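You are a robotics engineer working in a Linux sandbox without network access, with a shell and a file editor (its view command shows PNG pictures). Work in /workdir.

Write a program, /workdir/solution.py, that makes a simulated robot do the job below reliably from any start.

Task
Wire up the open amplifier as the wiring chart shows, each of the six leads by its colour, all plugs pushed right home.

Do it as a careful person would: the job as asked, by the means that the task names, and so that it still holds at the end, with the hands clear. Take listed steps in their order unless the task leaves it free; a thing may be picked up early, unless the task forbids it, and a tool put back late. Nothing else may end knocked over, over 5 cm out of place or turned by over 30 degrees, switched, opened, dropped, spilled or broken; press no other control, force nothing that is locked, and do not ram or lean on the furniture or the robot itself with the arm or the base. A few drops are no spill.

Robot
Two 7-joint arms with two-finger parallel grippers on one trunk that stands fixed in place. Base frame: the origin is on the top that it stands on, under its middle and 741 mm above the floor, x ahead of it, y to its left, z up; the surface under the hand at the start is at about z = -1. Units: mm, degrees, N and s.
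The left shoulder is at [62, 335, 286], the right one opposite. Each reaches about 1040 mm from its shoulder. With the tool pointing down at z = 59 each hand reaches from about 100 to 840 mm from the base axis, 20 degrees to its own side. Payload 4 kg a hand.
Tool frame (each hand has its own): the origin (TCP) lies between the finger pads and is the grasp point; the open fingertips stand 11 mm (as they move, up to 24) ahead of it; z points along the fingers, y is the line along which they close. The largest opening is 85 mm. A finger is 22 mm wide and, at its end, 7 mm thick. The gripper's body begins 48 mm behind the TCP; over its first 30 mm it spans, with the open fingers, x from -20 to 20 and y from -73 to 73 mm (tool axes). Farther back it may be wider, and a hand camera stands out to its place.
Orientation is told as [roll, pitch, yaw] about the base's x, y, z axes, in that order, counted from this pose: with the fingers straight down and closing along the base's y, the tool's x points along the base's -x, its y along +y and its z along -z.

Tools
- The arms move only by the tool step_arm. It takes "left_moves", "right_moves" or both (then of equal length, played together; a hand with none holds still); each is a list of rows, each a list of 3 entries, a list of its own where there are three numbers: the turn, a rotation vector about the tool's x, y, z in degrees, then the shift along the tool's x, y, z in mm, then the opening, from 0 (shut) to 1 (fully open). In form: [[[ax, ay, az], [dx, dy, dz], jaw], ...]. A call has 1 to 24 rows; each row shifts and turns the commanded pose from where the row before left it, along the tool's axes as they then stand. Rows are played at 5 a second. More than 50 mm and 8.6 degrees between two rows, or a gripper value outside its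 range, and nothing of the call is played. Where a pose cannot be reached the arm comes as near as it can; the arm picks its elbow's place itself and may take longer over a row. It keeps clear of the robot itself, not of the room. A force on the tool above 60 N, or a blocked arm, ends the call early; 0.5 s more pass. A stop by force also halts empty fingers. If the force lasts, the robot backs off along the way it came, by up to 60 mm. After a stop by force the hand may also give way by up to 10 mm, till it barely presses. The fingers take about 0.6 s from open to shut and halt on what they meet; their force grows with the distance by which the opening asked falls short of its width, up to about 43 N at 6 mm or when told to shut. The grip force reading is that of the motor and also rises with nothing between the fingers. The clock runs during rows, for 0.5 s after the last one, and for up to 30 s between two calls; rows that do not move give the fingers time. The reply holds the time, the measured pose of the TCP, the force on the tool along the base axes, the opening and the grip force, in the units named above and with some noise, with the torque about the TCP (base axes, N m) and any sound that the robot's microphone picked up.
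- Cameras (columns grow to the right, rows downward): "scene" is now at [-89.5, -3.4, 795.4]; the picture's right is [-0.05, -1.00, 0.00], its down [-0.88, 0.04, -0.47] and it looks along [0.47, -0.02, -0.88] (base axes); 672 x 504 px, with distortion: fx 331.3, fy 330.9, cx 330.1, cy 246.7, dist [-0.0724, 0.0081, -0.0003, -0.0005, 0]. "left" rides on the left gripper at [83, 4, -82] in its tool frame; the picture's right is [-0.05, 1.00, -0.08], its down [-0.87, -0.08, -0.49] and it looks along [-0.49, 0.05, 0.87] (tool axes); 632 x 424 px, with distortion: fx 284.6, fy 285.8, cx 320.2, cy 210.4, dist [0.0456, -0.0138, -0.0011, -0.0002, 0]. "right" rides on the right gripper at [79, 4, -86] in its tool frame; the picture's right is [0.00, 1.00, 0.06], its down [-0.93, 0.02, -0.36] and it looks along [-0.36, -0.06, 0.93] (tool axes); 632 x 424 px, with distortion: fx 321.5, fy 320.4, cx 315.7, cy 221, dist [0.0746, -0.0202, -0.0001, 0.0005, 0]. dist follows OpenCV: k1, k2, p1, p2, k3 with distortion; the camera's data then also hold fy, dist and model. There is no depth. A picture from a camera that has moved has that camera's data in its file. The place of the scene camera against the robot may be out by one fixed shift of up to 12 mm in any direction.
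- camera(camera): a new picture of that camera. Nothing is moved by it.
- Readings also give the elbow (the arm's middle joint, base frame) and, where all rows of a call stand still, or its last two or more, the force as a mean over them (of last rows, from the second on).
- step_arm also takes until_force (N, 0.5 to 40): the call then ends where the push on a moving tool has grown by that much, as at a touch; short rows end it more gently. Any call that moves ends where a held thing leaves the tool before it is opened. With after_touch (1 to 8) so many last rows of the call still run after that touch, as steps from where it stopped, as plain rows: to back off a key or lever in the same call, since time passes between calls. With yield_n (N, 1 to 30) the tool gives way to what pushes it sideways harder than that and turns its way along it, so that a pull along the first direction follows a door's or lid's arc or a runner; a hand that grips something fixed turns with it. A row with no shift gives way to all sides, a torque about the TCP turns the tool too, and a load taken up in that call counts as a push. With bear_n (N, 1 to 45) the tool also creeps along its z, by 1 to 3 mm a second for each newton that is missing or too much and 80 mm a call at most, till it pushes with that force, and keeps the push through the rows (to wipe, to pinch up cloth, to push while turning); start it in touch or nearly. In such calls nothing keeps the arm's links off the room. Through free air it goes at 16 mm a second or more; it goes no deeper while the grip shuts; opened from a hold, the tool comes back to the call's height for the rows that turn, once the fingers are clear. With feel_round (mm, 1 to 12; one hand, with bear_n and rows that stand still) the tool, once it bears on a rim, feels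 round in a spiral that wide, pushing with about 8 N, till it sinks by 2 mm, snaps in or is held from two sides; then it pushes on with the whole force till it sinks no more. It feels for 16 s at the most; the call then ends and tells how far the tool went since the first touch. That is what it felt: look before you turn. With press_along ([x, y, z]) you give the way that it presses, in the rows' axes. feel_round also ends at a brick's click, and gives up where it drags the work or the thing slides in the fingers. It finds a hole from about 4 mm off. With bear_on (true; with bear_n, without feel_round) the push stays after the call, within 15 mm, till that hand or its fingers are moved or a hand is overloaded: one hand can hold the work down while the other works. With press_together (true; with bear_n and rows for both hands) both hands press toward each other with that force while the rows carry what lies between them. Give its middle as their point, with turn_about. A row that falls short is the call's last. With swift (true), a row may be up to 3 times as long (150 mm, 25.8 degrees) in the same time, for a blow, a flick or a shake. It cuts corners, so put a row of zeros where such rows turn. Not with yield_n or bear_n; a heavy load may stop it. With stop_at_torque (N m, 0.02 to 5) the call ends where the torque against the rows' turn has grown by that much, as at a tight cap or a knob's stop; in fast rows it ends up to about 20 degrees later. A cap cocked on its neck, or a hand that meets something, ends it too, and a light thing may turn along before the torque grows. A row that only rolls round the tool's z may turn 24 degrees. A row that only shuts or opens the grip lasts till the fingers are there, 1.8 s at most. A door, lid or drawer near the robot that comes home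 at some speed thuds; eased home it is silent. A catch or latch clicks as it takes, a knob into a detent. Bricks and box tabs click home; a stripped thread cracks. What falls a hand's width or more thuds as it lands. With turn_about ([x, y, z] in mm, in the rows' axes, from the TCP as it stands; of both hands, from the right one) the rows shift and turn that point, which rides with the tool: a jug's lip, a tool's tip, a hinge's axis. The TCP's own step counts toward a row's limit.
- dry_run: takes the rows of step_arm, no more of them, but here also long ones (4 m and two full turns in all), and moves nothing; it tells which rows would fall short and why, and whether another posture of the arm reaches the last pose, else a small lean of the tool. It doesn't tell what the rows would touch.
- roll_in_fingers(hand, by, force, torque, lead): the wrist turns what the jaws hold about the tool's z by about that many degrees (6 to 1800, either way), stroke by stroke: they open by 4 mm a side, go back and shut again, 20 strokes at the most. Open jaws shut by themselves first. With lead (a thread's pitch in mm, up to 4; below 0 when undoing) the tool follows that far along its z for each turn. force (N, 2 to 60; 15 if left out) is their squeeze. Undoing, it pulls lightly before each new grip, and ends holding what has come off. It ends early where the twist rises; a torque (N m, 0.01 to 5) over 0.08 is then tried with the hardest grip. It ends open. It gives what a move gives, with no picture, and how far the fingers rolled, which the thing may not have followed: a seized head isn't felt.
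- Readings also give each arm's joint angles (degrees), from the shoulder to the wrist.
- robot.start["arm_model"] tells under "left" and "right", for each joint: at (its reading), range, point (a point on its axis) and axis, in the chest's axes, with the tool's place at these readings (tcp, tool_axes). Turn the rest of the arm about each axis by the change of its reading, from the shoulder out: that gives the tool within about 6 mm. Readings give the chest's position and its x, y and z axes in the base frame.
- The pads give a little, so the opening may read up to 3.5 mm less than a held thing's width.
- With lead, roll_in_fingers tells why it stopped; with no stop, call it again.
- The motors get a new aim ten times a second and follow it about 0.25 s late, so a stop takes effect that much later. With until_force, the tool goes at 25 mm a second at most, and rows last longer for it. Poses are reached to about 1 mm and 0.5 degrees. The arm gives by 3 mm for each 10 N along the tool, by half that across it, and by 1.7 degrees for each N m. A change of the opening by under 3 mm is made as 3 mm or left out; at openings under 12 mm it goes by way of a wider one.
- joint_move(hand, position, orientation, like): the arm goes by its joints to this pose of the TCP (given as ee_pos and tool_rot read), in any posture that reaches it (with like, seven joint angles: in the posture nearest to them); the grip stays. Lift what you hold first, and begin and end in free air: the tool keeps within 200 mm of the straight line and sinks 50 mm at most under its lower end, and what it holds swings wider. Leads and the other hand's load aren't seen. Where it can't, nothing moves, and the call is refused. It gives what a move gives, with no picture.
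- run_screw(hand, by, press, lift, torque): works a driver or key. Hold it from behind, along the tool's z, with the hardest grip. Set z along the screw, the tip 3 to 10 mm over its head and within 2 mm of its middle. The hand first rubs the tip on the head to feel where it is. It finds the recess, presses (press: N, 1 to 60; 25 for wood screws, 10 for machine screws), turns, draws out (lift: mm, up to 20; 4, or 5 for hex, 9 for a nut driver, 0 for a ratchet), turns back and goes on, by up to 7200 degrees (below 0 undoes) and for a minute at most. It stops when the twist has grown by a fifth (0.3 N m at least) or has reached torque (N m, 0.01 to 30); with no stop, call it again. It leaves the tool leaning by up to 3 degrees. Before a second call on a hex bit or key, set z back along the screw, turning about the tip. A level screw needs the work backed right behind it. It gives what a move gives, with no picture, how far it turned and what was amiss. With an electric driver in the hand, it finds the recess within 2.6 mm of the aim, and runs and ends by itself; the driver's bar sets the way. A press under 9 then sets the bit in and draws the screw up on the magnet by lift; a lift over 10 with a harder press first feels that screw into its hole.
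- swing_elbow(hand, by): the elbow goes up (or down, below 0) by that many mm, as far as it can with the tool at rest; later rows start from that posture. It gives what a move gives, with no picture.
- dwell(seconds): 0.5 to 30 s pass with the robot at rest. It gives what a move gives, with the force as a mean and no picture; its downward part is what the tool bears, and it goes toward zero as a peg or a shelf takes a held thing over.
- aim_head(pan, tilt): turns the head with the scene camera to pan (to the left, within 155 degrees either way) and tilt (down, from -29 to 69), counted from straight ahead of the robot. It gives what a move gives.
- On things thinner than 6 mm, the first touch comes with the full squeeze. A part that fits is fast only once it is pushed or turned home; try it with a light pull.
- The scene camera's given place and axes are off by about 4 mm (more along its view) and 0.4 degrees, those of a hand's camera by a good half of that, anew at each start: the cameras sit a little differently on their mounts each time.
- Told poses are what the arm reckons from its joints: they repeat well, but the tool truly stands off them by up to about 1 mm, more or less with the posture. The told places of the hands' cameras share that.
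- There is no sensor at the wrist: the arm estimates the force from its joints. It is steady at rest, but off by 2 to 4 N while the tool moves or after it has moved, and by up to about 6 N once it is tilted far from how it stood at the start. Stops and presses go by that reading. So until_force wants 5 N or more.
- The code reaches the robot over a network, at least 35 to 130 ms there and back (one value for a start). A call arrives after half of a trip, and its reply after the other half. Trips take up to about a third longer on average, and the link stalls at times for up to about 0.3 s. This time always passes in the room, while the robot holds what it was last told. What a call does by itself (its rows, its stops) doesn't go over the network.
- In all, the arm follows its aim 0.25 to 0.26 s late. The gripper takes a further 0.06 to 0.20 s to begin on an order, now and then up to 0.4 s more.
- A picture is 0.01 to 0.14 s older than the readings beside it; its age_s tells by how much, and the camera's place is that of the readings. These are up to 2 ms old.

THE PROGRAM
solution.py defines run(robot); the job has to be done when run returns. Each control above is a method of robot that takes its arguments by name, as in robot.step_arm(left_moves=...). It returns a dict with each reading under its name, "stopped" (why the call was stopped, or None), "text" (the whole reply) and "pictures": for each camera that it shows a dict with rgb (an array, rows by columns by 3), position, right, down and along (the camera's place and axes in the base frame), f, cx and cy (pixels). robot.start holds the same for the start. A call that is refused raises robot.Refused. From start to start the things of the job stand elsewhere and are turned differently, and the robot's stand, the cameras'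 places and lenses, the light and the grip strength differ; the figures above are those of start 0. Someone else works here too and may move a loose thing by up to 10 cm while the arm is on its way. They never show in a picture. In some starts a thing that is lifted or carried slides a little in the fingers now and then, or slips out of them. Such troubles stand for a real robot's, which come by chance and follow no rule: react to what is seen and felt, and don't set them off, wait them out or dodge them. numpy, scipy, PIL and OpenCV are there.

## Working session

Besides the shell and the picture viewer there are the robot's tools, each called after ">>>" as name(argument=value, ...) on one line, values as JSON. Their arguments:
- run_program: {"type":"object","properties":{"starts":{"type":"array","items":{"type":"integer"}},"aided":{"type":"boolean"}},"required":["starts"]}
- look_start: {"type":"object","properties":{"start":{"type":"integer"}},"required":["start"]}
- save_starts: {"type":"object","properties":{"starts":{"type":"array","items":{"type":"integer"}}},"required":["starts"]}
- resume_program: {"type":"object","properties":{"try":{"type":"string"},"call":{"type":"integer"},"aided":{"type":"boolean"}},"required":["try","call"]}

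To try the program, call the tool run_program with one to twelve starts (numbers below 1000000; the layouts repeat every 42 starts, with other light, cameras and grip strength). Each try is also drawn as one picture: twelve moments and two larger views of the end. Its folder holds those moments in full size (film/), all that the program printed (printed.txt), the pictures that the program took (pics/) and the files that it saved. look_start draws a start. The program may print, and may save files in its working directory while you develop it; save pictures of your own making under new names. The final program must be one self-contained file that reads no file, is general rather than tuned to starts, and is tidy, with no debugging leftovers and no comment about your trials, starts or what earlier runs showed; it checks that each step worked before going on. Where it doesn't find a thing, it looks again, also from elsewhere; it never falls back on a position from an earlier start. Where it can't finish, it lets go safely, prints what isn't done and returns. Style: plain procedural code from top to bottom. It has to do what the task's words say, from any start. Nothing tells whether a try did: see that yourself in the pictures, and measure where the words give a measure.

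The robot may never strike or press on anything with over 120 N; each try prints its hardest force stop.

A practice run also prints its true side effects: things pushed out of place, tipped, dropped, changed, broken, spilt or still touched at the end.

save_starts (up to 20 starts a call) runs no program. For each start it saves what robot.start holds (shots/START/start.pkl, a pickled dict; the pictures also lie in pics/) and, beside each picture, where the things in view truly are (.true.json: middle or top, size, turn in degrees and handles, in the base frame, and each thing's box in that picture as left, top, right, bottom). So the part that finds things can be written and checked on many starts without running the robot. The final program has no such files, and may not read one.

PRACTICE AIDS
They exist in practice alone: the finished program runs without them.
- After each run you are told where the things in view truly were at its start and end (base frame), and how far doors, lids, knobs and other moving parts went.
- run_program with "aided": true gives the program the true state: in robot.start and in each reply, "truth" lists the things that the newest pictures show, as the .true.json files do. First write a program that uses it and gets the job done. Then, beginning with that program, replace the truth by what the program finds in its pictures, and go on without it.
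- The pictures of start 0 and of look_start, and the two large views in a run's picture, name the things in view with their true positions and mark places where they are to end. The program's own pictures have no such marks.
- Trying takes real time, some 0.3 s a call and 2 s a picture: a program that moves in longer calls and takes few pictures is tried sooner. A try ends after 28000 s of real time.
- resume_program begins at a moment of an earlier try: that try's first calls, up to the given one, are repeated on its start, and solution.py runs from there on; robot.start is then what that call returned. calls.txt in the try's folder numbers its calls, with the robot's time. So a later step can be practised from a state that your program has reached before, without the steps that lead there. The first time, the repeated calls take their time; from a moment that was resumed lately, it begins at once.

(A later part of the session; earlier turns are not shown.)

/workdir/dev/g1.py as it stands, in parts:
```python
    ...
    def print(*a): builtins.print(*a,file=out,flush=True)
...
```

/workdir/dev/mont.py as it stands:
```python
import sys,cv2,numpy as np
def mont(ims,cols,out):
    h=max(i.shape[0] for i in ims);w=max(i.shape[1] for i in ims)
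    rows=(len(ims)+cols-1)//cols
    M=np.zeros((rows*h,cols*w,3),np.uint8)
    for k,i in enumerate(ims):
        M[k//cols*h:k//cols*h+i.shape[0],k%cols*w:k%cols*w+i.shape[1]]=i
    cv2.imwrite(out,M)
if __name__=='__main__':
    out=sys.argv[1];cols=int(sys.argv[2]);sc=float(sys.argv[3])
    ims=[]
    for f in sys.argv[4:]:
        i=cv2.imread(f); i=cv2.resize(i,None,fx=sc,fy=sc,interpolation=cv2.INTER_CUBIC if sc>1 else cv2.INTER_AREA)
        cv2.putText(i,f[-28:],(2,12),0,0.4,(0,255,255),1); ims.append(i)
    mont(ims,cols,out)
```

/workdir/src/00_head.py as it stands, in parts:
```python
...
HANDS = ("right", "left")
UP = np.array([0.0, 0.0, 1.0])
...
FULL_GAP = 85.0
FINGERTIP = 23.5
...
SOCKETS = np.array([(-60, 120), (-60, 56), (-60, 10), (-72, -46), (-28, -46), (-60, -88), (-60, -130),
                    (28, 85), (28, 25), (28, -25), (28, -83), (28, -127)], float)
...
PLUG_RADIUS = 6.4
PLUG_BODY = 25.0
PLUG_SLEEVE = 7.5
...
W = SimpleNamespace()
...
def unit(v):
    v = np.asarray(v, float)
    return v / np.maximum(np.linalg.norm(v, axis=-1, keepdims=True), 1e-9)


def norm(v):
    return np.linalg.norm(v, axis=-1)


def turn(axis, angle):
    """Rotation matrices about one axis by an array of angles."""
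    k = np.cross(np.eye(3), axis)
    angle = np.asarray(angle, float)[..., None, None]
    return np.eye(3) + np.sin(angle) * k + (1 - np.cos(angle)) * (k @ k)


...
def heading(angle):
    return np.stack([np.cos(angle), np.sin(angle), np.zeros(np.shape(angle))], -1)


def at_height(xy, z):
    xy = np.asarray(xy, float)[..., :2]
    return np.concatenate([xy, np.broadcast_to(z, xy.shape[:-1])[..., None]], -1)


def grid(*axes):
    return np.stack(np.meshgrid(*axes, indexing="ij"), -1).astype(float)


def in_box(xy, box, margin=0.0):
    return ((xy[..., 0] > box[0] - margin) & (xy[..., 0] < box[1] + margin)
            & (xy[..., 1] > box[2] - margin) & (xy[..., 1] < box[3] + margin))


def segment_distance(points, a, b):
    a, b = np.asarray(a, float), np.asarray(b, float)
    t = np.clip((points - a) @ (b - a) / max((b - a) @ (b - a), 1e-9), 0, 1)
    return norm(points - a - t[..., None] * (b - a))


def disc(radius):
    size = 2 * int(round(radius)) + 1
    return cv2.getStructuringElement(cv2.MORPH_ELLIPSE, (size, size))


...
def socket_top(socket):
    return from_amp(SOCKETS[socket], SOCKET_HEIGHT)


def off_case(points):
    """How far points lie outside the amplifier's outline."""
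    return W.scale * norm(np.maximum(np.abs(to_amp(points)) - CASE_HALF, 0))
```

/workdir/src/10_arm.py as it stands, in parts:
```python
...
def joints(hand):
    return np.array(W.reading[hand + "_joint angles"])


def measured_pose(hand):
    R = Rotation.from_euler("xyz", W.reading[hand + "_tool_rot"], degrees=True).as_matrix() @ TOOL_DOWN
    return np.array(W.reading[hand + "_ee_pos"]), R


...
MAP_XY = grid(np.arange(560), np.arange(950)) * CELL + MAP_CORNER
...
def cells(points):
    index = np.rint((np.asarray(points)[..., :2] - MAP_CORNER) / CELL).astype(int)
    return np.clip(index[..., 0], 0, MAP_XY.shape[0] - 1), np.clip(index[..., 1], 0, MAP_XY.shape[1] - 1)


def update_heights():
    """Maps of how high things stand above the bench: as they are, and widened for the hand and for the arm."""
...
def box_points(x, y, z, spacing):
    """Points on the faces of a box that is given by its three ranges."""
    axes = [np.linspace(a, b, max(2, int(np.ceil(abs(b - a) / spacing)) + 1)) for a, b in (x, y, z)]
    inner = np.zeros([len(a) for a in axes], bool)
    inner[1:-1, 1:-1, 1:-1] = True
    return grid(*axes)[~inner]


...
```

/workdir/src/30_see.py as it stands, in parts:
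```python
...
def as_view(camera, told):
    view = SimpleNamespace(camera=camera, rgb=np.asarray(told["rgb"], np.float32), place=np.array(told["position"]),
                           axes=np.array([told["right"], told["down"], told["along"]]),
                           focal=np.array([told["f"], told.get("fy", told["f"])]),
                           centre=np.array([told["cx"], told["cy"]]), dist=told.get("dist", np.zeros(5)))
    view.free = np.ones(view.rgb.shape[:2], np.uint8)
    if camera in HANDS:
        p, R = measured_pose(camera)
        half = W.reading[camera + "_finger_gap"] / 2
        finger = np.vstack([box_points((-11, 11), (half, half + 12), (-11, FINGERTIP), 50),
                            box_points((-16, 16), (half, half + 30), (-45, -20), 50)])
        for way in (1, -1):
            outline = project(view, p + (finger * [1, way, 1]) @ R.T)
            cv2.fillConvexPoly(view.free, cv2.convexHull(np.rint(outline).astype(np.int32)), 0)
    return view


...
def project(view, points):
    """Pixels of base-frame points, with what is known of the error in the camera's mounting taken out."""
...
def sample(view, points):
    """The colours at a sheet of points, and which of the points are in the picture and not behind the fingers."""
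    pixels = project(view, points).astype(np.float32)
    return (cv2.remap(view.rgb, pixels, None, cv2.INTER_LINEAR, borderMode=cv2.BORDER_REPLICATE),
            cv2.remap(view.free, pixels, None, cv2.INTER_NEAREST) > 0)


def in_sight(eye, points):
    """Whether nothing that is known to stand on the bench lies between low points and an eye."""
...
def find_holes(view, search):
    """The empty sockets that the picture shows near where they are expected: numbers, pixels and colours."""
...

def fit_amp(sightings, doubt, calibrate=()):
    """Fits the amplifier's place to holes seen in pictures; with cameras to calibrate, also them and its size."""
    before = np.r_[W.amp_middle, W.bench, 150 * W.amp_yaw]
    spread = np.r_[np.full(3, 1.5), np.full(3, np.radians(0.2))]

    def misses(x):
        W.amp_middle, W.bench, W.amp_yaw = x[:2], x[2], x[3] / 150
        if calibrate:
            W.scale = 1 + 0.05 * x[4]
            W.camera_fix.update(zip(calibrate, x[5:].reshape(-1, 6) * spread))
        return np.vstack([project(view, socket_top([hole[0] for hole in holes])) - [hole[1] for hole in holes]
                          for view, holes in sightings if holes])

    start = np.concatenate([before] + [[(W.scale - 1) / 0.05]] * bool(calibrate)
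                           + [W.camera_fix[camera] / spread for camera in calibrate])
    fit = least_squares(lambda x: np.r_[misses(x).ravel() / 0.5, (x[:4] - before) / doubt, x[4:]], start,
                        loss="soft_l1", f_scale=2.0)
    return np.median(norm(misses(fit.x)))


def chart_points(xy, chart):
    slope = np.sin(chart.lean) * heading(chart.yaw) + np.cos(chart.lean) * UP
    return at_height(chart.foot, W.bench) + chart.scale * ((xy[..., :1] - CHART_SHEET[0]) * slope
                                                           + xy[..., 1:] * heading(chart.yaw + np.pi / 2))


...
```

```bash
cd /workdir; grep -h "no view" runs/011*/log.txt | sort | uniq -c; cat > dev/off.py <<'E'
import pickle,glob,sys,time
sys.path.insert(0,'dev')
from mont import mont
exec(''.join(open(f).read() for f in sorted(glob.glob('src/*.py'))))
np.set_printoptions(precision=2,suppress=True,linewidth=200)
def load(d):
    log,w=pickle.load(open(d+'/log.pkl','rb'))
    vars(W).clear();vars(W).update(w);W.clutter=np.zeros(MAP_XY.shape[:2],bool);update_heights()
    V=[]
    for cam,pic,rd,tr in log:
        W.reading=rd;v=as_view(cam,pic);v.truth=tr;v.reading=rd;V.append(v)
    return V
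E
cat > dev/t3.py <<'E'
exec(open('dev/off.py').read())
for d in sorted(glob.glob('runs/011*')):
    V=load(d);S=[(v,find_holes(v,5)) for v in V if v.camera!='scene'];S=[s for s in S if len(s[1])>2]
    base=[(v.place.copy(),v.axes.copy(),v.focal.copy()) for v,_ in S]
    x0=np.r_[W.amp_middle,W.bench,W.amp_yaw*150,W.scale*100]
    def res(x,pv):
        W.amp_middle,W.bench,W.amp_yaw,W.scale=x[:2],x[2],x[3]/150,x[4]/100
        for k,h in enumerate(HANDS): W.camera_fix[h]=x[5+7*k:11+7*k]*[2,2,3.5,.004,.004,.004]
        r=[]
        for n,((v,hs),b) in enumerate(zip(S,base)):
            k=HANDS.index(v.camera);e=x[19+3*n:22+3*n]*pv
            v.place=b[0]+e;v.focal=b[2]*(1+.004*x[11+7*k])
            r.append((project(v,socket_top([h[0] for h in hs]))-[h[1] for h in hs]).ravel())
        return np.concatenate(r)
    print(d[5:],'old bench %.2f sc %.4f'%(W.bench,W.scale),W.camera_fix['right'][:3],W.camera_fix['left'][:3],'chart',W.chart.foot-W.amp_middle,np.round([W.chart.scale,W.chart.lean],2))
    for pv in (.5,):
        f=least_squares(lambda x:np.r_[res(x,pv)/.15,x[5:]],np.r_[x0,np.zeros(14+3*len(S))],loss='soft_l1',f_scale=2);r=res(f.x,pv)
        z=[t['centre'][2] for v in V for t in v.truth if 'plug' in t['name']]
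        print('     rms %.2f'%np.sqrt(np.mean(r**2)),'bench %.2f sc %.4f'%(W.bench,W.scale),W.camera_fix['right'][:3],W.camera_fix['left'][:3],'f%',f.x[[11,18]]*.4,'pv %.2f'%(f.x[19:].std()*pv),'plug z %.1f true %.1f'%(W.bench+6.4*W.scale,np.median(z)))
E
python dev/t3.py
```

```text
      1 no view
      1 no view (-130, 290)
      1 no view (-200, -60)
      1 no view (-200, 60)
011_start1 old bench -3.45 sc 1.0791 [1.69 4.07 0.73] [ 2.48 -1.54 -3.72] chart [153.56  -5.54] [1.33 0.55]
     rms 0.14 bench -3.70 sc 1.0765 [0.55 1.84 1.98] [-0.3  -0.06 -3.5 ] f% [-0.1   0.25] pv 0.85 plug z 3.2 true 3.0
011_start10 old bench -4.91 sc 1.0046 [-1.96 -0.29 -1.27] [ 2.09  0.52 -1.02] chart [146.75   4.68] [1.21 0.6 ]
     rms 0.13 bench -4.94 sc 1.0052 [-2.23 -0.78 -1.62] [ 2.85  1.15 -1.39] f% [0.  0.2] pv 0.19 plug z 1.5 true 1.0
011_start12 old bench -1.74 sc 1.0822 [0.7  0.68 2.82] [1.93 1.19 3.32] chart [158.57  11.  ] [1.25 0.52]
     rms 0.14 bench -1.46 sc 1.0815 [0.68 0.68 2.6 ] [2.68 0.88 2.55] f% [0.2  0.32] pv 0.16 plug z 5.5 true 5.0
011_start13 old bench -5.13 sc 0.9319 [ 0.46  1.03 -1.36] [ 1.55  4.36 -0.93] chart [168.48 -12.04] [1.27 0.55]
     rms 0.08 bench -5.70 sc 0.9334 [ 0.6   0.94 -2.48] [ 0.99  3.81 -1.15] f% [0.43 0.07] pv 0.17 plug z 0.3 true 0.0
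011_start15 old bench -0.72 sc 1.0299 [-2.22  3.    3.45] [-0.94 -0.64 -1.97] chart [160.86  11.74] [1.24 0.51]
     rms 0.06 bench -1.09 sc 1.0296 [-2.05  2.79  3.76] [-1.66 -0.79 -1.63] f% [-0.02  0.1 ] pv 0.18 plug z 5.5 true 5.0
011_start16 old bench -3.04 sc 1.0057 [-0.39 -0.17  3.98] [ 0.15 -0.64  1.6 ] chart [164.25  -9.02] [1.25 0.57]
     rms 0.14 bench -2.96 sc 1.0076 [-0.97 -1.03  3.3 ] [ 0.63 -0.39 -0.06] f% [0.08 0.31] pv 0.26 plug z 3.5 true 3.0
011_start17 old bench -3.20 sc 1.0127 [ 2.04  1.37 -0.66] [-0.29  2.71  0.04] chart [161.62  -8.33] [1.31 0.54]
     rms 0.13 bench -3.68 sc 1.0111 [ 1.35  2.27 -1.07] [0.19 0.36 0.84] f% [ 0.31 -0.05] pv 0.36 plug z 2.8 true 2.0
011_start18 old bench -7.47 sc 0.9419 [ 0.87  0.36 -2.98] [0.25 1.23 3.45] chart [185.43 -20.9 ] [1.28 0.51]
     rms 0.08 bench -7.98 sc 0.9398 [ 0.9  -0.76 -2.15] [1.01 0.77 4.17] f% [0.18 0.1 ] pv 0.19 plug z -2.0 true -3.0
011_start2 old bench -5.08 sc 1.0490 [ 2.06  3.21 -2.87] [ 4.21 -0.26 -1.32] chart [186.69  -3.9 ] [1.26 0.53]
     rms 0.12 bench -5.68 sc 1.0458 [ 2.56  2.87 -1.17] [ 2.57 -0.93  0.42] f% [-0.12 -0.09] pv 0.21 plug z 1.0 true 0.0
011_start4 old bench -2.69 sc 0.9481 [-0.98  2.17  4.23] [ 1.08  0.7  -2.38] chart [180.14 -22.83] [1.17 0.51]
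     rms 0.10 bench -3.12 sc 0.9480 [-0.73  1.81  4.49] [ 0.99 -0.17 -2.32] f% [0.12 0.15] pv 0.22 plug z 2.9 true 3.0
011_start50 old bench -1.80 sc 1.0760 [2.03 1.14 0.21] [-1.02  1.53  4.27] chart [173.79 -20.16] [1.31 0.55]
     rms 0.10 bench -1.77 sc 1.0769 [ 1.71  0.87 -1.19] [-1.86  1.94  3.8 ] f% [0.47 0.12] pv 0.20 plug z 5.1 true 4.0
011_start6 old bench -8.33 sc 0.9335 [2.18 2.04 0.86] [-0.63  0.87  3.12] chart [181.58  10.45] [1.23 0.48]
     rms 0.09 bench -8.15 sc 0.9328 [0.63 1.92 0.6 ] [0.91 0.62 3.39] f% [ 0.31 -0.14] pv 0.35 plug z -2.2 true -3.0
```

```bash
cd /workdir && sed -e "s#glob.glob('runs/011\*')#['runs/011_start1','runs/011_start17','runs/011_start6']#" dev/t3.py > dev/t3b.py && cat >> dev/t3b.py <<'E'
    for n,(v,hs) in enumerate(S):
        W.reading=v.reading;p,R=measured_pose(v.camera)
        if n<20 and (norm(f.x[19+3*n:22+3*n]*pv)>.7 or n<1): print('   ',v.camera,len(hs),f.x[19+3*n:22+3*n]*pv,'moved since',base[n][0]-p-R@W.camera_mount[v.camera],joints(v.camera).round())
E
python dev/t3b.py
```

```text
011_start1 old bench -3.45 sc 1.0791 [1.69 4.07 0.73] [ 2.48 -1.54 -3.72] chart [153.56  -5.54] [1.33 0.55]
     rms 0.14 bench -3.70 sc 1.0765 [0.55 1.84 1.98] [-0.3  -0.06 -3.5 ] f% [-0.1   0.25] pv 0.85 plug z 3.2 true 3.0
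    right 12 [0.21 0.49 0.01] moved since [-0.14 -0.02 -0.19] [ 34.  33.  -3.  76.  -6.  82. 144.]
    right 11 [-0.81  0.03 -0.06] moved since [0.1  0.07 0.11] [56. 37. -1. 73.  7. 84. 42.]
    right 8 [-0.98  1.19  0.77] moved since [ 0.15 -0.33  0.19] [ 33.  11.   2. 120. -18.  41. -98.]
    right 3 [-1.28 -0.28 -0.21] moved since [-0.17  0.02 -0.07] [-18.   2.  -0. 119.  -5.  70. 160.]
    right 8 [-0.42  0.68  0.01] moved since [ 0.12 -0.24  0.04] [ 38.   3.  -4. 118. -11.  65. 122.]
    left 11 [ 1.39 -1.15 -0.33] moved since [-0.05  0.07 -0.23] [ 39.  35.  -3.  71.  -6.  84. 140.]
    left 12 [ 2.6  -0.06  0.59] moved since [ 0.22 -0.15 -0.06] [  37.   12.    1.  118.  -17.   40. -105.]
    left 10 [ 0.03 -0.62 -1.17] moved since [ 0.19  0.45 -0.13] [60. 41. -2. 70. 10. 82. 16.]
    left 3 [-0.1   0.75 -0.35] moved since [ 0.36 -0.03 -0.62] [ 68.  10.  -0. 114.  51.  47.  62.]
    left 9 [ 0.81 -1.26  0.62] moved since [ 0.14  0.02 -0.02] [ 42.   2.  -5. 119. -14.  60.  99.]
011_start17 old bench -3.20 sc 1.0127 [ 2.04  1.37 -0.66] [-0.29  2.71  0.04] chart [161.62  -8.33] [1.31 0.54]
     rms 0.13 bench -3.68 sc 1.0111 [ 1.35  2.27 -1.07] [0.19 0.36 0.84] f% [ 0.31 -0.05] pv 0.36 plug z 2.8 true 2.0
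    right 11 [ 0.48 -0.67 -0.34] moved since [-0.13  0.07  0.2 ] [ 34.  25.  -3.  87.  -6.  77. 145.]
    right 11 [0.69 0.56 0.05] moved since [ 0.1  -0.11  0.2 ] [56. 33. -1. 84.  7. 77. 39.]
    left 10 [-0.11  0.86  0.07] moved since [-0.17  0.17 -0.28] [63. 44. -0. 63.  5. 87. 36.]
011_start6 old bench -8.33 sc 0.9335 [2.18 2.04 0.86] [-0.63  0.87  3.12] chart [181.58  10.45] [1.23 0.48]
     rms 0.09 bench -8.15 sc 0.9328 [0.63 1.92 0.6 ] [0.91 0.62 3.39] f% [ 0.31 -0.14] pv 0.35 plug z -2.2 true -3.0
    right 10 [-0.06 -0.57  0.2 ] moved since [-0.36  0.16  0.02] [ 42.  33.  -4.  74.  -6.  81. 136.]
    right 12 [ 0.63 -0.66  0.53] moved since [-0.45  0.22 -0.  ] [61. 45. -1. 66.  6. 83. 36.]
    left 8 [ 0.24  0.71 -0.2 ] moved since [ 0.45 -0.24  0.19] [59. 33. -1. 86. 10. 73. 16.]
```

```bash
cd /workdir && cat > dev/t4.py <<'E'
exec(open('dev/off.py').read())
COL=dict(white=(160,160,160),yellow=(0,200,220),red=(0,0,255),green=(0,170,0),blue=(255,60,0),purple=(200,0,170))
im=np.full((700,1400,3),255,np.uint8)
def ch(c): c=c/c.sum();return np.array([(2*c[0]-c[1]-c[2])/2,(c[1]-c[2])*.866])
rat={k:[] for k in COL}
for d in sorted(glob.glob('runs/01[01]*')):
    V=load(d)
    for h in HANDS:
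        wh=np.array([x[2] for v in V if v.camera==h for x in find_holes(v,5)]);white=np.median(wh/wh.mean(1,keepdims=True),0)
        bs=[]
        for v in V:
            if v.camera!=h: continue
            for t in v.truth:
                if 'plug' not in t['name']: continue
                P=np.array(t['centre'])+at_height(grid(np.arange(-40,41,2),np.arange(-40,41,2)),0.)
                rgb,free=sample(v,P)
                if not free.all() or not in_sight(v.place,P[20,20]) or project(v,P[20,20])[1]>300 or norm(v.place-P[20,20])>450: continue
                c=rgb[19:22,19:22].mean((0,1));b=np.median(rgb.reshape(-1,3),0);n=t['name'].split()[0];bs.append(b)
                rat[n].append(c.mean()/b.mean())
                for x,col in((c,COL[n]),(b,(0,0,0))):
                    u=ch(x/white);cv2.circle(im,(int(300+u[0]*500),int(350-u[1]*500)),2,col,-1)
                u=ch(c/b*[.93,1.08,.95]);cv2.circle(im,(int(1000+u[0]*500),int(350-u[1]*500)),2,COL[n],-1)
        print(d[9:],h[0],white,np.median(bs,0).round(),end=' | ')
    print()
for o in(300,1000):
    for r in(.1,.2,.3,.4): cv2.circle(im,(o,350),int(r*500),(200,200,200),1)
cv2.imwrite('dev/m.png',im)
for k in rat: print(k,len(rat[k]),np.percentile(rat[k],[0,5,50,95,100]))
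E
python dev/t4.py
```

```text
start0 r [1.04 1.06 0.9 ] [77. 89. 78.] | start0 l [1.01 1.06 0.93] [78. 95. 85.] | 
start7 r [1.05 1.04 0.91] [120. 147. 125.] | start7 l [1.02 1.02 0.97] [101. 123. 116.] | 
start8 r [1.08 1.02 0.91] [ 96. 105.  87.] | start8 l [1.06 1.05 0.89] [106. 124.  98.] | 
start1 r [0.98 1.02 1.  ] [105. 133. 119.] | start1 l [1.01 1.   0.99] [131. 153. 144.] | 
start10 r [1.11 1.03 0.86] [ 94. 100.  82.] | start10 l [1.07 1.01 0.91] [102. 112.  98.] | 
start12 r [1.05 1.02 0.92] [107. 123. 111.] | start12 l [1.01 1.05 0.94] [111. 139. 125.] | 
start13 r [1.02 1.   0.97] [102. 117. 109.] | start13 l [1.06 1.   0.94] [109. 124. 113.] | 
start15 r [1.14 0.98 0.87] [110. 107.  91.] | start15 l [1.06 1.02 0.92] [108. 118. 103.] | 
start16 r [1.07 1.03 0.9 ] [102. 112.  97.] | start16 l [1.07 0.99 0.94] [107. 115. 112.] | 
start17 r [1.05 1.05 0.9 ] [161. 170. 136.] | start17 l [1.08 1.02 0.9 ] [134. 147. 131.] | 
start18 r [0.99 1.04 0.97] [124. 163. 145.] | start18 l [1.   1.03 0.96] [145. 188. 164.] | 
start2 r [1.02 1.04 0.94] [ 97. 123. 105.] | start2 l [1.03 1.03 0.94] [117. 139. 128.] | 
start4 r [1.08 1.02 0.9 ] [108. 116. 101.] | start4 l [1.06 1.05 0.89] [114. 135. 115.] | 
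start50 r [1.07 1.04 0.89] [ 93. 110.  86.] | start50 l [1.08 1.03 0.89] [108. 124.  99.] | 
start6 r [1.08 1.05 0.87] [148. 162. 132.] | start6 l [1.07 1.   0.93] [141. 146. 139.] | 
white 113 [0.66 1.35 1.69 2.03 2.17]
yellow 87 [0.8  0.9  1.2  1.45 1.52]
red 98 [0.53 0.6  0.83 1.08 1.22]
green 117 [0.45 0.69 0.85 1.03 1.13]
blue 70 [0.87 0.89 1.03 1.19 1.33]
purple 11 [0.99 0.99 1.21 1.37 1.42]
```

View /workdir/dev/m.png

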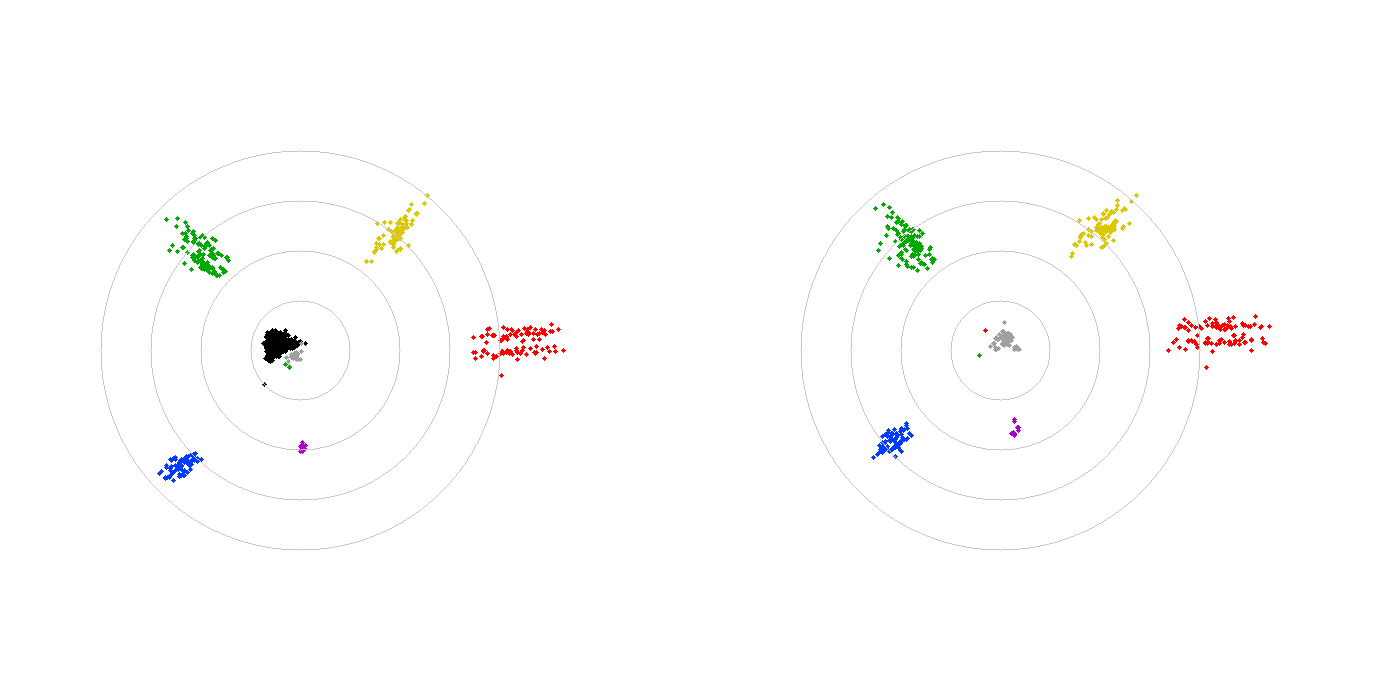

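```bash
cd /workdir && python - <<'E'
s=open('src/30_see.py').read()
old=s[s.index("        finger = np.vstack("):s.index("    return view")]
new='''        tip = FINGERTIP - 12 * (2 * half / FULL_GAP) ** 2
        pad = box_points((-12, 12), (half - 0.5, half + 10), (tip - 38, tip + 1), 99)
        knuckle = box_points((-18, 18), (half + 2, half + 26), (tip - 56, tip - 40), 99)
        link = np.vstack([knuckle, box_points((-19, 19), (14, 58 + half / 2), (-62, -56), 99)])
        for part in (pad, np.vstack([pad[pad[:, 2] < 0], knuckle]), link):
            for way in (1, -1):
                outline = project(view, p + (part * [1, way, 1]) @ R.T)
                cv2.fillConvexPoly(view.free, cv2.convexHull(np.rint(outline).astype(np.int32)), 0)
'''
s=s.replace(old,new)
old=s[s.index("def fit_amp"):s.index("def chart_points")]
new='''def hole_misses(view, holes, offset):
    return project(view, socket_top([hole[0] for hole in holes]) + offset) - [hole[1] for hole in holes]


def fit_amp(sightings, calibrate):
    """Fits the amplifier's place to the holes seen in pictures.

    With calibrate, also its size, the bench's height and the errors in the mounting of the hands' cameras.
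    """
    before = np.r_[W.amp_middle, 150 * W.amp_yaw, W.bench]
    spread = np.array([2.0, 2.0, 3.5, 0.004, 0.004, 0.004])

    def misses(x):
        W.amp_middle, W.amp_yaw = x[:2], x[2] / 150
        if calibrate:
            W.bench, W.scale = x[3], 1 + 0.06 * x[4]
            W.camera_fix.update(zip(HANDS, x[5:17].reshape(2, 6) * spread))
        return np.vstack([hole_misses(*seen, 0.5 * offset) for seen, offset in zip(sightings, x[17:].reshape(-1, 3))])

    fit = least_squares(lambda x: np.r_[misses(x).ravel() / 0.15, (x[:4] - before) / 20, x[4:]],
                        np.r_[before, np.zeros(13 + 3 * len(sightings))], loss="soft_l1", f_scale=2.0)
    return np.median(norm(misses(fit.x)))


'''
s=s.replace(old,new)
s+='''

def read_chart(view, chart):
    """The two sockets of each colour, by the dots on the chart; None if any of them is in doubt."""
    rgb, free = sample(view, chart_points(SOCKETS[:, None] + grid((-2, 0, 2), (-2, 0, 2)).reshape(-1, 2), chart))
    unlike = norm(tint(view, np.median(rgb, 1))[:, None] - np.repeat(list(TINTS.values()), 2, 0))
    sockets, slots = linear_sum_assignment(unlike)
    if not free.all() or (unlike[sockets, slots] > unlike.min(1) + 0.03).any():
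        return None
    return {colour: tuple(sockets[slots // 2 == k].tolist()) for k, colour in enumerate(TINTS)}


# ---------------------------------------------------------------- the leads

TINTS = {"white": (-0.01, -0.01), "yellow": (0.195, 0.24), "red": (0.44, 0.02), "green": (-0.2, 0.2),
         "blue": (-0.24, -0.23), "purple": (0.005, -0.195)}
BENCH_TINT = np.array([-0.045, 0.012])
# What a cell of the ground map holds; the leads' colours count up from 1.
UNSEEN, FOREIGN, BARE = -2, -1, 0


def ground_code(colour):
    return 1 + list(TINTS).index(colour)


def tint(view, rgb):
    """Colours without their brightness, against the cream of the sockets."""
    balanced = rgb / W.white[view.camera] + 1
    return balanced @ np.array([[1, 0], [-0.5, 0.866], [-0.5, -0.866]]) / balanced.sum(-1, keepdims=True)


def likeness(view, rgb, free, colour, step):
    """For each point of a sheet, from 0 to 1, whether it has a lead's colour."""
    if colour == "white":
        light = (rgb / W.white[view.camera]).min(-1)
        filled = np.where(free, light, np.median(light[free]) if free.any() else 0)
        around = cv2.medianBlur(np.clip(filled, 1, 255).astype(np.uint8), 2 * int(30 / step) + 1)
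        strength = (light / around - 1) / 0.7
        astray = norm(tint(view, rgb) - TINTS[colour]) / 0.055
    else:
        seen, wanted = tint(view, rgb) - BENCH_TINT, TINTS[colour] - BENCH_TINT
        strength = seen @ wanted / (wanted @ wanted)
        astray = norm(seen - strength[..., None] * wanted) / (0.035 + 0.12 * norm(seen))
    return (np.clip((strength - 0.25) / 0.4, 0, 1) * np.clip((1.4 - astray) / 0.4, 0, 1) * free).astype(np.float32)


def plug_points(face, axis, places):
    """Points given as (along the axis from the face, to the left) on plugs that lie flat."""
    return face[..., None, :] + W.scale * (places[:, :1] * axis[..., None, :]
                                           + places[:, 1:] * np.cross(UP, axis)[..., None, :])


def find_plugs(colour, share, corner):
    """The plugs in a top view with one point to the millimetre: a body with a sleeve and a cord at one end."""
    thick = cv2.filter2D(share, -1, disc(4) / disc(4).sum())
    near_cord = cv2.dilate(share, disc(3))
    parts = ((share, (-22, -17, -12, -7, -3), (-4.5, 0, 4.5), 1.0), (share, (-27, -29, -31), (-1.5, 1.5), 0.5),
             (near_cord, (-36, -40, -44), (0,), 0.3), (share, (-22, -17, -12, -7, -3), (-9, 9), -0.7),
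             (share, (3, 5), (-5.5, 5.5), -0.4), (share, (-29, -32), (-6.5, 6.5), -0.3), (share, (5, 16), (0,), -0.2))
    middles = 2 * np.argwhere(thick[::2, ::2] > 0.75)
    if not 0 < len(middles) < 4000:
        return []
    axis = heading(np.radians(np.arange(0, 360, 7.5)))
    face = at_height(middles, 0.0)[:, None] + PLUG_BODY / 2 * W.scale * axis
    means = []
    for image, along, across, _ in parts:
        points = plug_points(face, axis, grid(along, across).reshape(-1, 2))
        means.append(ndimage.map_coordinates(image, [points[..., 0], points[..., 1]], order=1).mean(-1))
    score = sum(mean * part[3] for mean, part in zip(means, parts)) * (means[0] > 0.7) * (means[1] > 0.4)
    plugs = []
    while score.max() > 1.15:
        i, j = np.unravel_index(score.argmax(), score.shape)
        plugs.append(SimpleNamespace(colour=colour, face=corner + face[i, j], axis=axis[j], score=score[i, j]))
        score[segment_distance(middles, face[i, j, :2], (face[i, j] - 30 * axis[j])[:2]) < 9] = 0
    return plugs


def survey(view):
    """Enters what a picture shows of the bench in the maps and in the list of loose plugs."""
    low, high = cells(view.place - 340), cells(view.place + 340)
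    window = np.s_[low[0]:high[0], low[1]:high[1]]
    level = W.bench + PLUG_RADIUS * W.scale
    coarse = at_height(MAP_XY[window], level)
    seen = sample(view, coarse)[1] & (unit(view.place - coarse)[..., 2] > 0.64) & (off_case(coarse) < 330)
    seen &= in_sight(view.place, coarse) | W.clutter[window]
    if not seen.any():
        return
    fine = coarse[0, 0] + at_height(grid(*(np.arange(2 * size) for size in seen.shape)), 0.0)
    rgb, free = sample(view, fine)
    free &= np.kron(ndimage.binary_dilation(seen, iterations=2), np.ones((2, 2), bool))
    off_bench = tint(view, cv2.blur(rgb, (5, 5))[::2, ::2])
    off_bench = norm(off_bench - np.median(off_bench[seen], 0)).astype(np.float32)
    ground = np.where(cv2.medianBlur(off_bench, 5) < 0.03, BARE, FOREIGN)
    plugs = []
    for colour in TINTS:
        share = likeness(view, rgb, free, colour, 1.0)
        pieces, _ = ndimage.label(share > 0.3, np.ones((3, 3)))
        ground[((np.bincount(pieces.ravel()) > 40)[pieces] & (pieces > 0))[::2, ::2]] = ground_code(colour)
        plugs += find_plugs(colour, share, coarse[0, 0])
    gaudy = cv2.morphologyEx(((off_bench > 0.13) & seen).astype(np.uint8), cv2.MORPH_OPEN, disc(2))
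    for plug in plugs:
        gaudy[segment_distance(coarse, plug.face, plug.face - 30 * plug.axis) < 11] = 0
    bulky = cv2.morphologyEx(ndimage.binary_fill_holes(gaudy).astype(np.uint8), cv2.MORPH_OPEN, disc(5)) > 0
    W.ground[window][seen] = ground[seen]
    W.clutter[window][seen] = (bulky & (off_case(coarse) > 60))[seen]
    whole = np.zeros_like(W.clutter)
    whole[window] = ndimage.binary_erosion(seen, iterations=3)
    kept = [old for old in W.plugs if not whole[cells([old.face, old.face - 35 * old.axis])].all()
            and all(norm(old.face - new.face) > 9 for new in plugs)]
    for plug in plugs:
        plug.view = view
    W.plugs = kept + plugs


def refine_plug(view, plug):
    """The plug's outline fitted to a close picture, or None if it does not lie there."""
    places = grid(np.arange(-50, 25, 0.5), np.arange(-30, 30, 0.5))
    points = plug_points(plug.face, plug.axis, places.reshape(-1, 2)).reshape(places.shape[:2] + (3,))
    rgb, free = sample(view, points)
    share = likeness(view, rgb, free, plug.colour, 0.5)
    used = free & in_box(places, (-37, 8, -13, 13))
    left = np.cross(UP, plug.axis)
    ray = view.place - plug.face + 12 * plug.axis
    slant_along, slant_across = ray @ plug.axis / ray[2], ray @ left / ray[2]

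    def outline(x):
        along, across = ((places[used] - x[:2]) @ turn(UP, x[2] / 20)[:2, :2]).T
        stretch = np.hypot(1, slant_across)
        along, across = along - slant_along * slant_across * across / stretch ** 2, np.abs(across) / stretch
        bulge = abs(slant_along) * np.sqrt(np.maximum(PLUG_RADIUS ** 2 - across ** 2, 0)) / stretch
        body = np.maximum(across - PLUG_RADIUS, np.abs(along + PLUG_BODY / 2) - PLUG_BODY / 2 - bulge)
        tail = np.maximum(across - np.interp(-along - PLUG_BODY, (0, PLUG_SLEEVE, 9), (4, 2.8, 1.5)), along + 20)
        return 1 / (1 + np.exp(np.minimum(body, tail) / 0.45))

    if used.sum() < 1500:
        return None
    guess = min(grid(range(-4, 5, 2), range(-4, 5, 2), [0]).reshape(-1, 3), key=lambda x: norm(outline(x) - share[used]))
    x = least_squares(lambda x: outline(x) - share[used], guess + 0.1, loss="soft_l1", f_scale=0.3).x
    if outline(x).sum() < 700 or outline(x) @ share[used] < 0.65 * outline(x).sum():
        return None
    return SimpleNamespace(colour=plug.colour, face=plug.face + W.scale * (x[0] * plug.axis + x[1] * left),
                           axis=turn(UP, x[2] / 20) @ plug.axis, score=plug.score, view=view)
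'''
open('src/30_see.py','w').write(s)
E
cat > dev/t5.py <<'E'
exec(open('dev/off.py').read())
PAL=np.array([(0,0,0),(60,60,90),(110,120,105),(255,255,255),(0,220,240),(0,0,255),(0,220,0),(255,80,0),(220,0,190)],np.uint8)
def mapim():
    im=PAL[W.ground+2];im[W.clutter]=(0,120,255);im=np.ascontiguousarray(im)
    for p in W.plugs:
        a=cells(p.face);b=cells(p.face+20*p.axis);cv2.line(im,(int(a[1]),int(a[0])),(int(b[1]),int(b[0])),(255,255,0),1)
    c=cells(W.amp_middle);return im[max(c[0]-200,0):c[0]+150,c[1]-250:c[1]+250][::-1,::-1].copy()
if __name__=='__main__':
  ims=[];E=[]
  for d in sorted(glob.glob('runs/011*')):
    V=load(d);W.white={};W.plugs=[];W.ground=np.full(MAP_XY.shape[:2],UNSEEN,np.int8)
    S=[(v,find_holes(v,5)) for v in V if v.camera!='scene'];S=[s for s in S if len(s[1])>2];t=time.time();fit_amp(S,True);update_heights()
    for h in HANDS:
        wh=np.array([x[2] for v,hs in S if v.camera==h for x in hs]);W.white[h]=np.median(wh/wh.mean(1,keepdims=True),0)
    T={(t['name'].split()[0],*t['centre']):t for v in V for t in v.truth if 'plug' in t['name']}
    ch=[read_chart(v,W.chart) for v in V if v.camera!='scene' and v.axes[2,0]>.7]
    bad=[]
    for v in V[:-1]:
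        survey(v)
        for p in W.plugs:
            if p.view is not v or p.colour=='purple': continue
            r=refine_plug(v,p)
            if r is None: bad.append(('norefine',p.colour,p.face.round(),round(p.score,2)));continue
            c=r.face-(9.8 if p.colour in('white','green') else 11.8)*W.scale*r.axis
            k=min(T,key=lambda k:norm(c-k[1:])+100*(k[0]!=p.colour));e=c-k[1:]
            if norm(e)>4: bad.append((p.colour,c.round(),round(p.score,2),round(norm(e))))
            else: E.append([e@r.axis,e@np.cross(UP,r.axis),(np.degrees(np.arctan2(r.axis[1],r.axis[0]))-T[k]['yaw'])%180-90,p.score])
    print(d[9:],'%.0fs'%(time.time()-t),[c==dict(white=(0,1),yellow=(7,8),red=(4,9),green=(2,3),blue=(5,10),purple=(6,11)) if c else None for c in ch],[sum(p.colour==c for p in W.plugs) for c in TINTS],*bad)
    ims.append(mapim())
  mont(ims,4,'dev/m.png');print(np.percentile(E,[0,5,50,95,100],axis=0))
E
python dev/t5.py 2>&1 | sed 's/array//g; s/np.float..//g' | cut -c1-420
```

```text
start1 11s [True, True] [5, 2, 2, 2, 2, 2] ('white', ([439., 226.,   4.]), (1.72), 4) ('white', ([368., 206.,   4.]), (1.72), 6) ('blue', ([577., 256.,   4.]), (1.63), 11) ('white', ([ 518., -492.,    4.]), (1.23), 293) ('white', ([ 519., -489.,    4.]), (1.23), 291) ('white', ([ 516., -492.,    4.]), (1.16), 291) ('norefine', 'white', ([377., 194.,   4.]), (1.68)) ('white', ([438., 229.,   4.]), (1.71), 8) ('white',
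start10 11s [True, True] [11, 2, 2, 2, 2, 2] ('white', ([342., 496.,   2.]), (1.72), 7) ('norefine', 'white', ([616., 529.,   2.]), (1.57)) ('norefine', 'white', ([644.,  -9.,   2.]), (1.51)) ('white', ([232., 497.,   2.]), (1.3), 16) ('yellow', ([167., 441.,   2.]), (1.23), 6) ('white', ([340., 502.,   2.]), (1.36), 12) ('red', ([242.,  49.,   2.]), (1.6), 8) ('norefine', 'white', ([442., 719.,   2.]), (1.33)) ('nor
start12 10s [True, True] [7, 2, 2, 2, 2, 2] ('norefine', 'white', ([299., 470.,   6.]), (1.58)) ('norefine', 'white', ([603., 543.,   6.]), (1.53)) ('red', ([ 282., -228.,    6.]), (1.16), 206) ('white', ([361., 459.,   6.]), (1.72), 4) ('white', ([307., 481.,   6.]), (1.63), 5) ('white', ([218., 651.,   6.]), (1.44), 196) ('white', ([414., 668.,   6.]), (1.24), 220) ('norefine', 'white', ([293., 731.,   6.]), (1.2))
start13 10s [True, True] [10, 2, 2, 4, 2, 2] ('white', ([407., 241.,   0.]), (1.7), 6) ('white', ([331., 263.,   0.]), (1.65), 7) ('white', ([409., 242.,   0.]), (1.69), 6) ('white', ([408., 241.,   0.]), (1.69), 5) ('white', ([332., 263.,   0.]), (1.66), 7) ('norefine', 'white', ([303., 457.,   0.]), (1.29)) ('norefine', 'white', ([291., 375.,   0.]), (1.22)) ('norefine', 'white', ([291., 455.,   0.]), (1.46)) ('whi
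start15 10s [True, True] [7, 2, 6, 2, 2, 2] ('white', ([299., 242.,   6.]), (1.74), 5) ('white', ([217., 256.,   6.]), (1.65), 6) ('green', ([ 263., -207.,    6.]), (1.74), 4) ('yellow', ([ 55., 104.,   6.]), (1.24), 13) ('green', ([ 264., -208.,    6.]), (1.65), 5) ('norefine', 'white', ([306., 231.,   6.]), (1.78)) ('norefine', 'white', ([224., 245.,   6.]), (1.61)) ('white', ([299., 242.,   6.]), (1.79), 6) ('whit
start16 10s [True, True] [5, 2, 5, 2, 2, 2] ('norefine', 'white', ([643., 425.,   4.]), (1.16)) ('red', ([544., 479.,   4.]), (1.38), 179) ('red', ([464., 496.,   4.]), (1.23), 187) ('white', ([505., 411.,   4.]), (1.44), 107) ('white', ([281., 411.,   4.]), (1.52), 200) ('norefine', 'white', ([394., 397.,   4.]), (1.3)) ('norefine', 'white', ([289., 400.,   4.]), (1.24)) ('norefine', 'white', ([674., 398.,   4.]), (
start17 10s [None, True] [7, 2, 2, 2, 2, 2] ('white', ([369., 172.,   3.]), (1.54), 9) ('white', ([387., 167.,   3.]), (1.51), 9) ('yellow', ([289., 178.,   3.]), (1.76), 5) ('blue', ([460., 184.,   3.]), (1.73), 5) ('blue', ([473., 231.,   3.]), (1.72), 7) ('red', ([112., -84.,   3.]), (1.67), 4) ('yellow', ([289., 177.,   3.]), (1.64), 5) ('white', ([370., 170.,   3.]), (1.72), 7) ('white', ([388., 166.,   3.]), (1
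start18 11s [True, True] [9, 2, 2, 3, 2, 2] ('white', ([454., 244.,  -2.]), (1.66), 5) ('white', ([399., 304.,  -2.]), (1.58), 8) ('green', ([ 345., -142.,   -2.]), (1.72), 4) ('white', ([454., 248.,  -2.]), (1.69), 9) ('white', ([400., 305.,  -2.]), (1.78), 8) ('white', ([455., 245.,  -2.]), (1.68), 6) ('norefine', 'white', ([373., 529.,  -2.]), (1.31)) ('white', ([356., 454.,  -2.]), (1.28), 162) ('white', ([356., 
start2 10s [True, True] [11, 2, 2, 2, 2, 3] ('white', ([433., 210.,   1.]), (1.7), 7) ('white', ([417., 218.,   1.]), (1.55), 8) ('norefine', 'white', ([493., 213.,   1.]), (1.41)) ('white', ([434., 211.,   1.]), (1.64), 8) ('white', ([418., 219.,   1.]), (1.6), 9) ('white', ([436., 209.,   1.]), (1.77), 6) ('norefine', 'white', ([666., 370.,   1.]), (1.42)) ('norefine', 'white', ([633., 382.,   1.]), (1.17)) ('noref
start4 10s [True, True] [8, 2, 10, 2, 2, 2] ('white', ([376., 208.,   3.]), (1.64), 5) ('white', ([345., 243.,   3.]), (1.58), 7) ('red', ([ 403., -446.,    3.]), (1.21), 267) ('red', ([ 446., -440.,    3.]), (1.18), 282) ('red', ([ 330., -460.,    3.]), (1.18), 260) ('red', ([ 424., -460.,    3.]), (1.18), 289) ('red', ([ 418., -456.,    3.]), (1.24), 283) ('red', ([ 451., -429.,    3.]), (1.23), 276) ('white', ([37
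start50 10s [None, True] [12, 2, 2, 2, 2, 2] ('white', ([325., 691.,   5.]), (1.58), 13) ('blue', ([446., 685.,   5.]), (1.45), 4) ('white', ([326., 697.,   5.]), (1.22), 18) ('white', ([250., 858.,   5.]), (1.59), 146) ('white', ([289., 858.,   5.]), (1.39), 138) ('white', ([255., 857.,   5.]), (1.5), 144) ('norefine', 'white', ([373., 874.,   5.]), (1.3)) ('white', ([293., 859.,   5.]), (1.16), 139) ('white', ([367
start6 11s [True, True] [11, 2, 9, 2, 2, 3] ('white', ([287., 246.,  -2.]), (1.67), 7) ('white', ([324., 254.,  -2.]), (1.64), 6) ('blue', ([424., 265.,  -2.]), (1.77), 4) ('blue', ([437., 225.,  -2.]), (1.73), 4) ('norefine', 'white', ([ 538., -150.,   -2.]), (1.59)) ('red', ([ 487., -387.,   -2.]), (1.26), 149) ('red', ([ 447., -395.,   -2.]), (1.25), 142) ('red', ([ 470., -407.,   -2.]), (1.23), 160) ('red', ([ 36
[[ -3.83  -3.42 -77.8    1.15]
 [ -2.94  -1.43 -15.56   1.43]
 [ -0.75  -0.04  -0.02   1.77]
 [  0.9    1.17  23.19   1.8 ]
 [  2.88   3.36  88.23   1.8 ]]
```

View /workdir/dev/m.png

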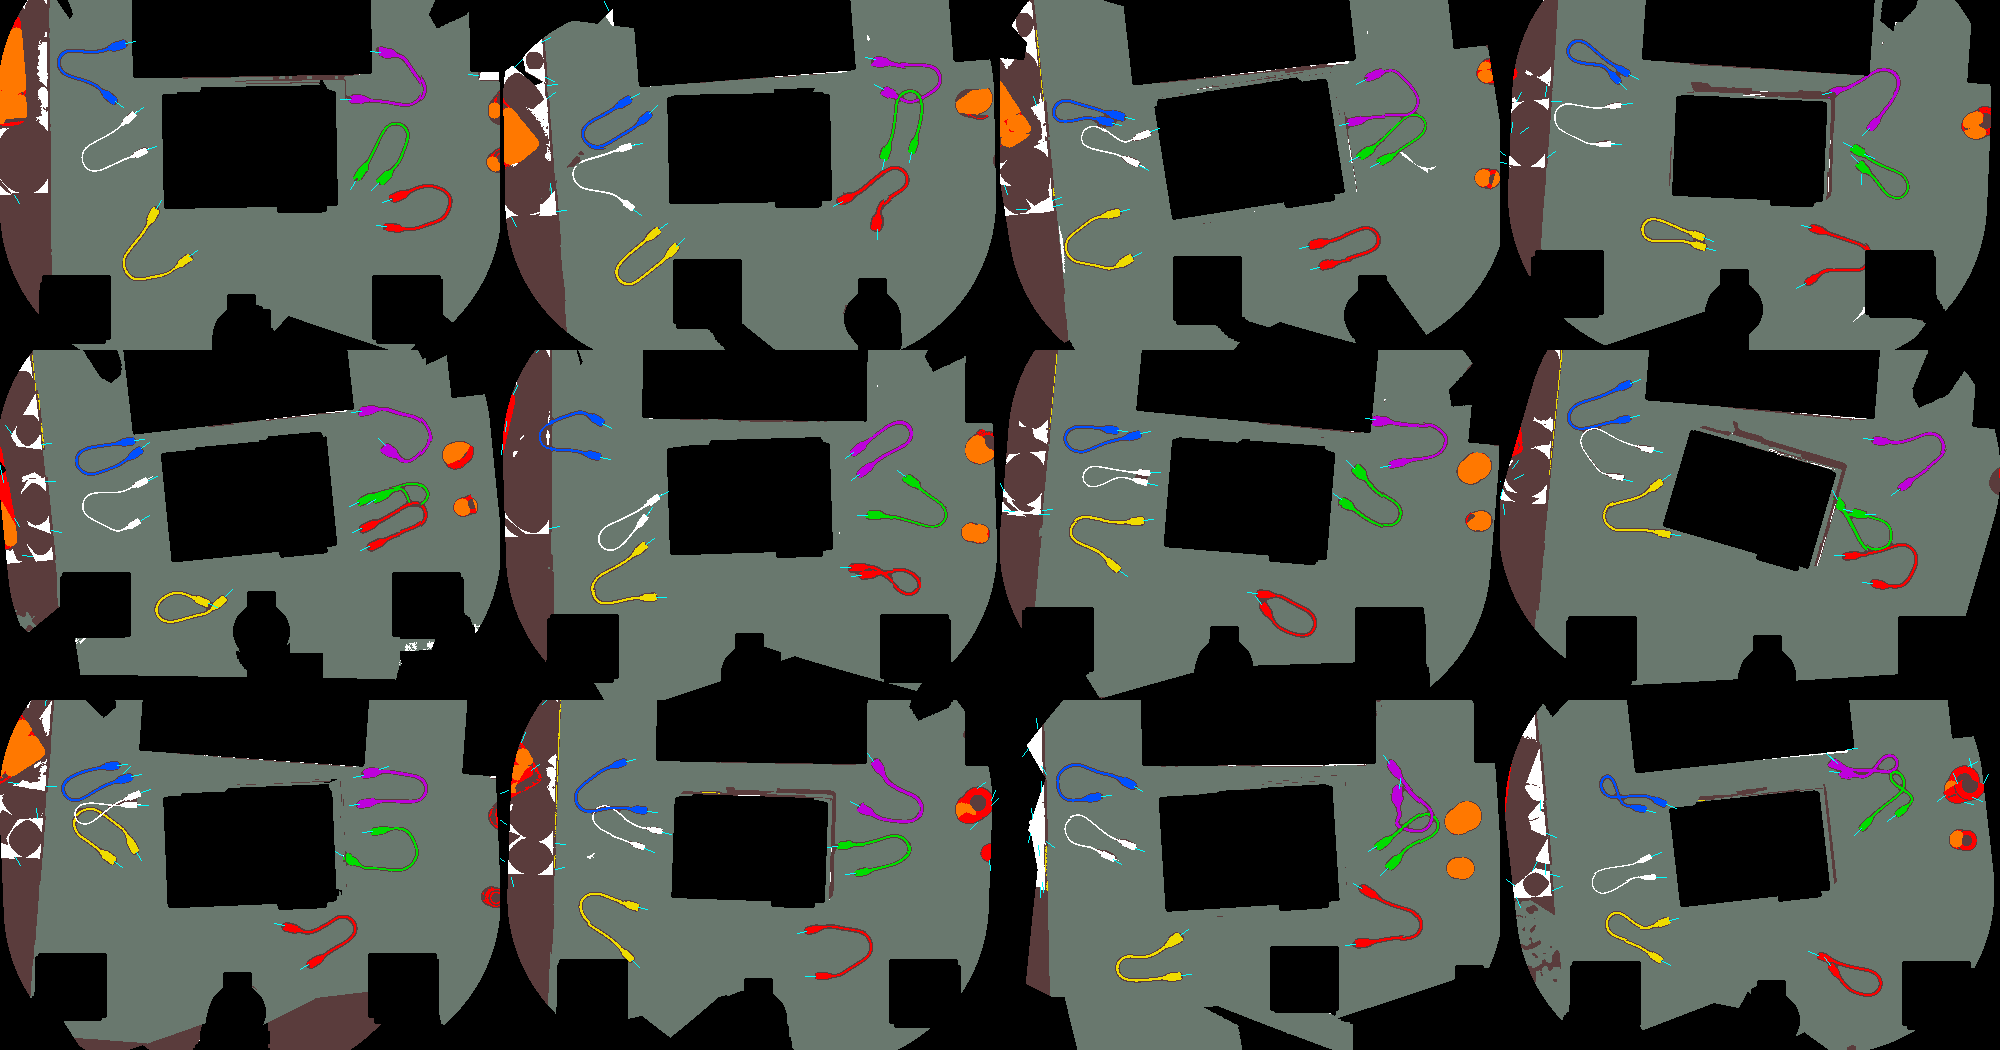

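```bash
cd /workdir && cat > dev/t6.py <<'E'
__name__='x';exec(open('dev/t5.py').read())
ims=[]
for d in ['runs/011_start1','runs/011_start17','runs/011_start15']:
    V=load(d);W.white={};W.plugs=[];W.ground=np.full(MAP_XY.shape[:2],UNSEEN,np.int8)
    S=[(v,find_holes(v,5)) for v in V if v.camera!='scene'];S=[s for s in S if len(s[1])>2];fit_amp(S,True);update_heights()
    for h in HANDS:
        wh=np.array([x[2] for v,hs in S if v.camera==h for x in hs]);W.white[h]=np.median(wh/wh.mean(1,keepdims=True),0)
    T={(t['name'].split()[0],*t['centre']):t for v in V for t in v.truth if 'plug' in t['name']}
    for v in V[-5:-1]:
        survey(v)
        for p in W.plugs:
            if p.view is not v or p.colour=='purple': continue
            k=min(T,key=lambda k:norm(p.face-k[1:])+100*(k[0]!=p.colour))
            if norm(p.face-k[1:])>30: continue
            r=refine_plug(v,p)
            pl=grid(np.arange(-50,25,.5),np.arange(-30,30,.5));P=plug_points(p.face,p.axis,pl.reshape(-1,2)).reshape(150,120,3)
            rgb,free=sample(v,P);sh=likeness(v,rgb,free,p.colour,.5)
            im=np.vstack([rgb[...,::-1],np.dstack([sh*255]*3)]).astype(np.uint8).copy();l=np.cross(UP,p.axis)
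            def px(x): return (int(((x-p.face)@l/W.scale+30)*2),int(((x-p.face)@p.axis/W.scale+50)*2))
            cv2.circle(im,px(np.array(k[1:])),2,(255,0,255),-1)
            if r: cv2.line(im,px(r.face-8*l),px(r.face+8*l),(0,0,0));cv2.line(im,px(r.face+20*r.axis),px(r.face),(0,0,0))
            cv2.putText(im,'%.2f'%p.score,(0,12),0,.45,(0,255,255));ims.append(im)
mont(ims[:56],14,'dev/m.png')
E
python dev/t6.py
```

```text
(no output)
```

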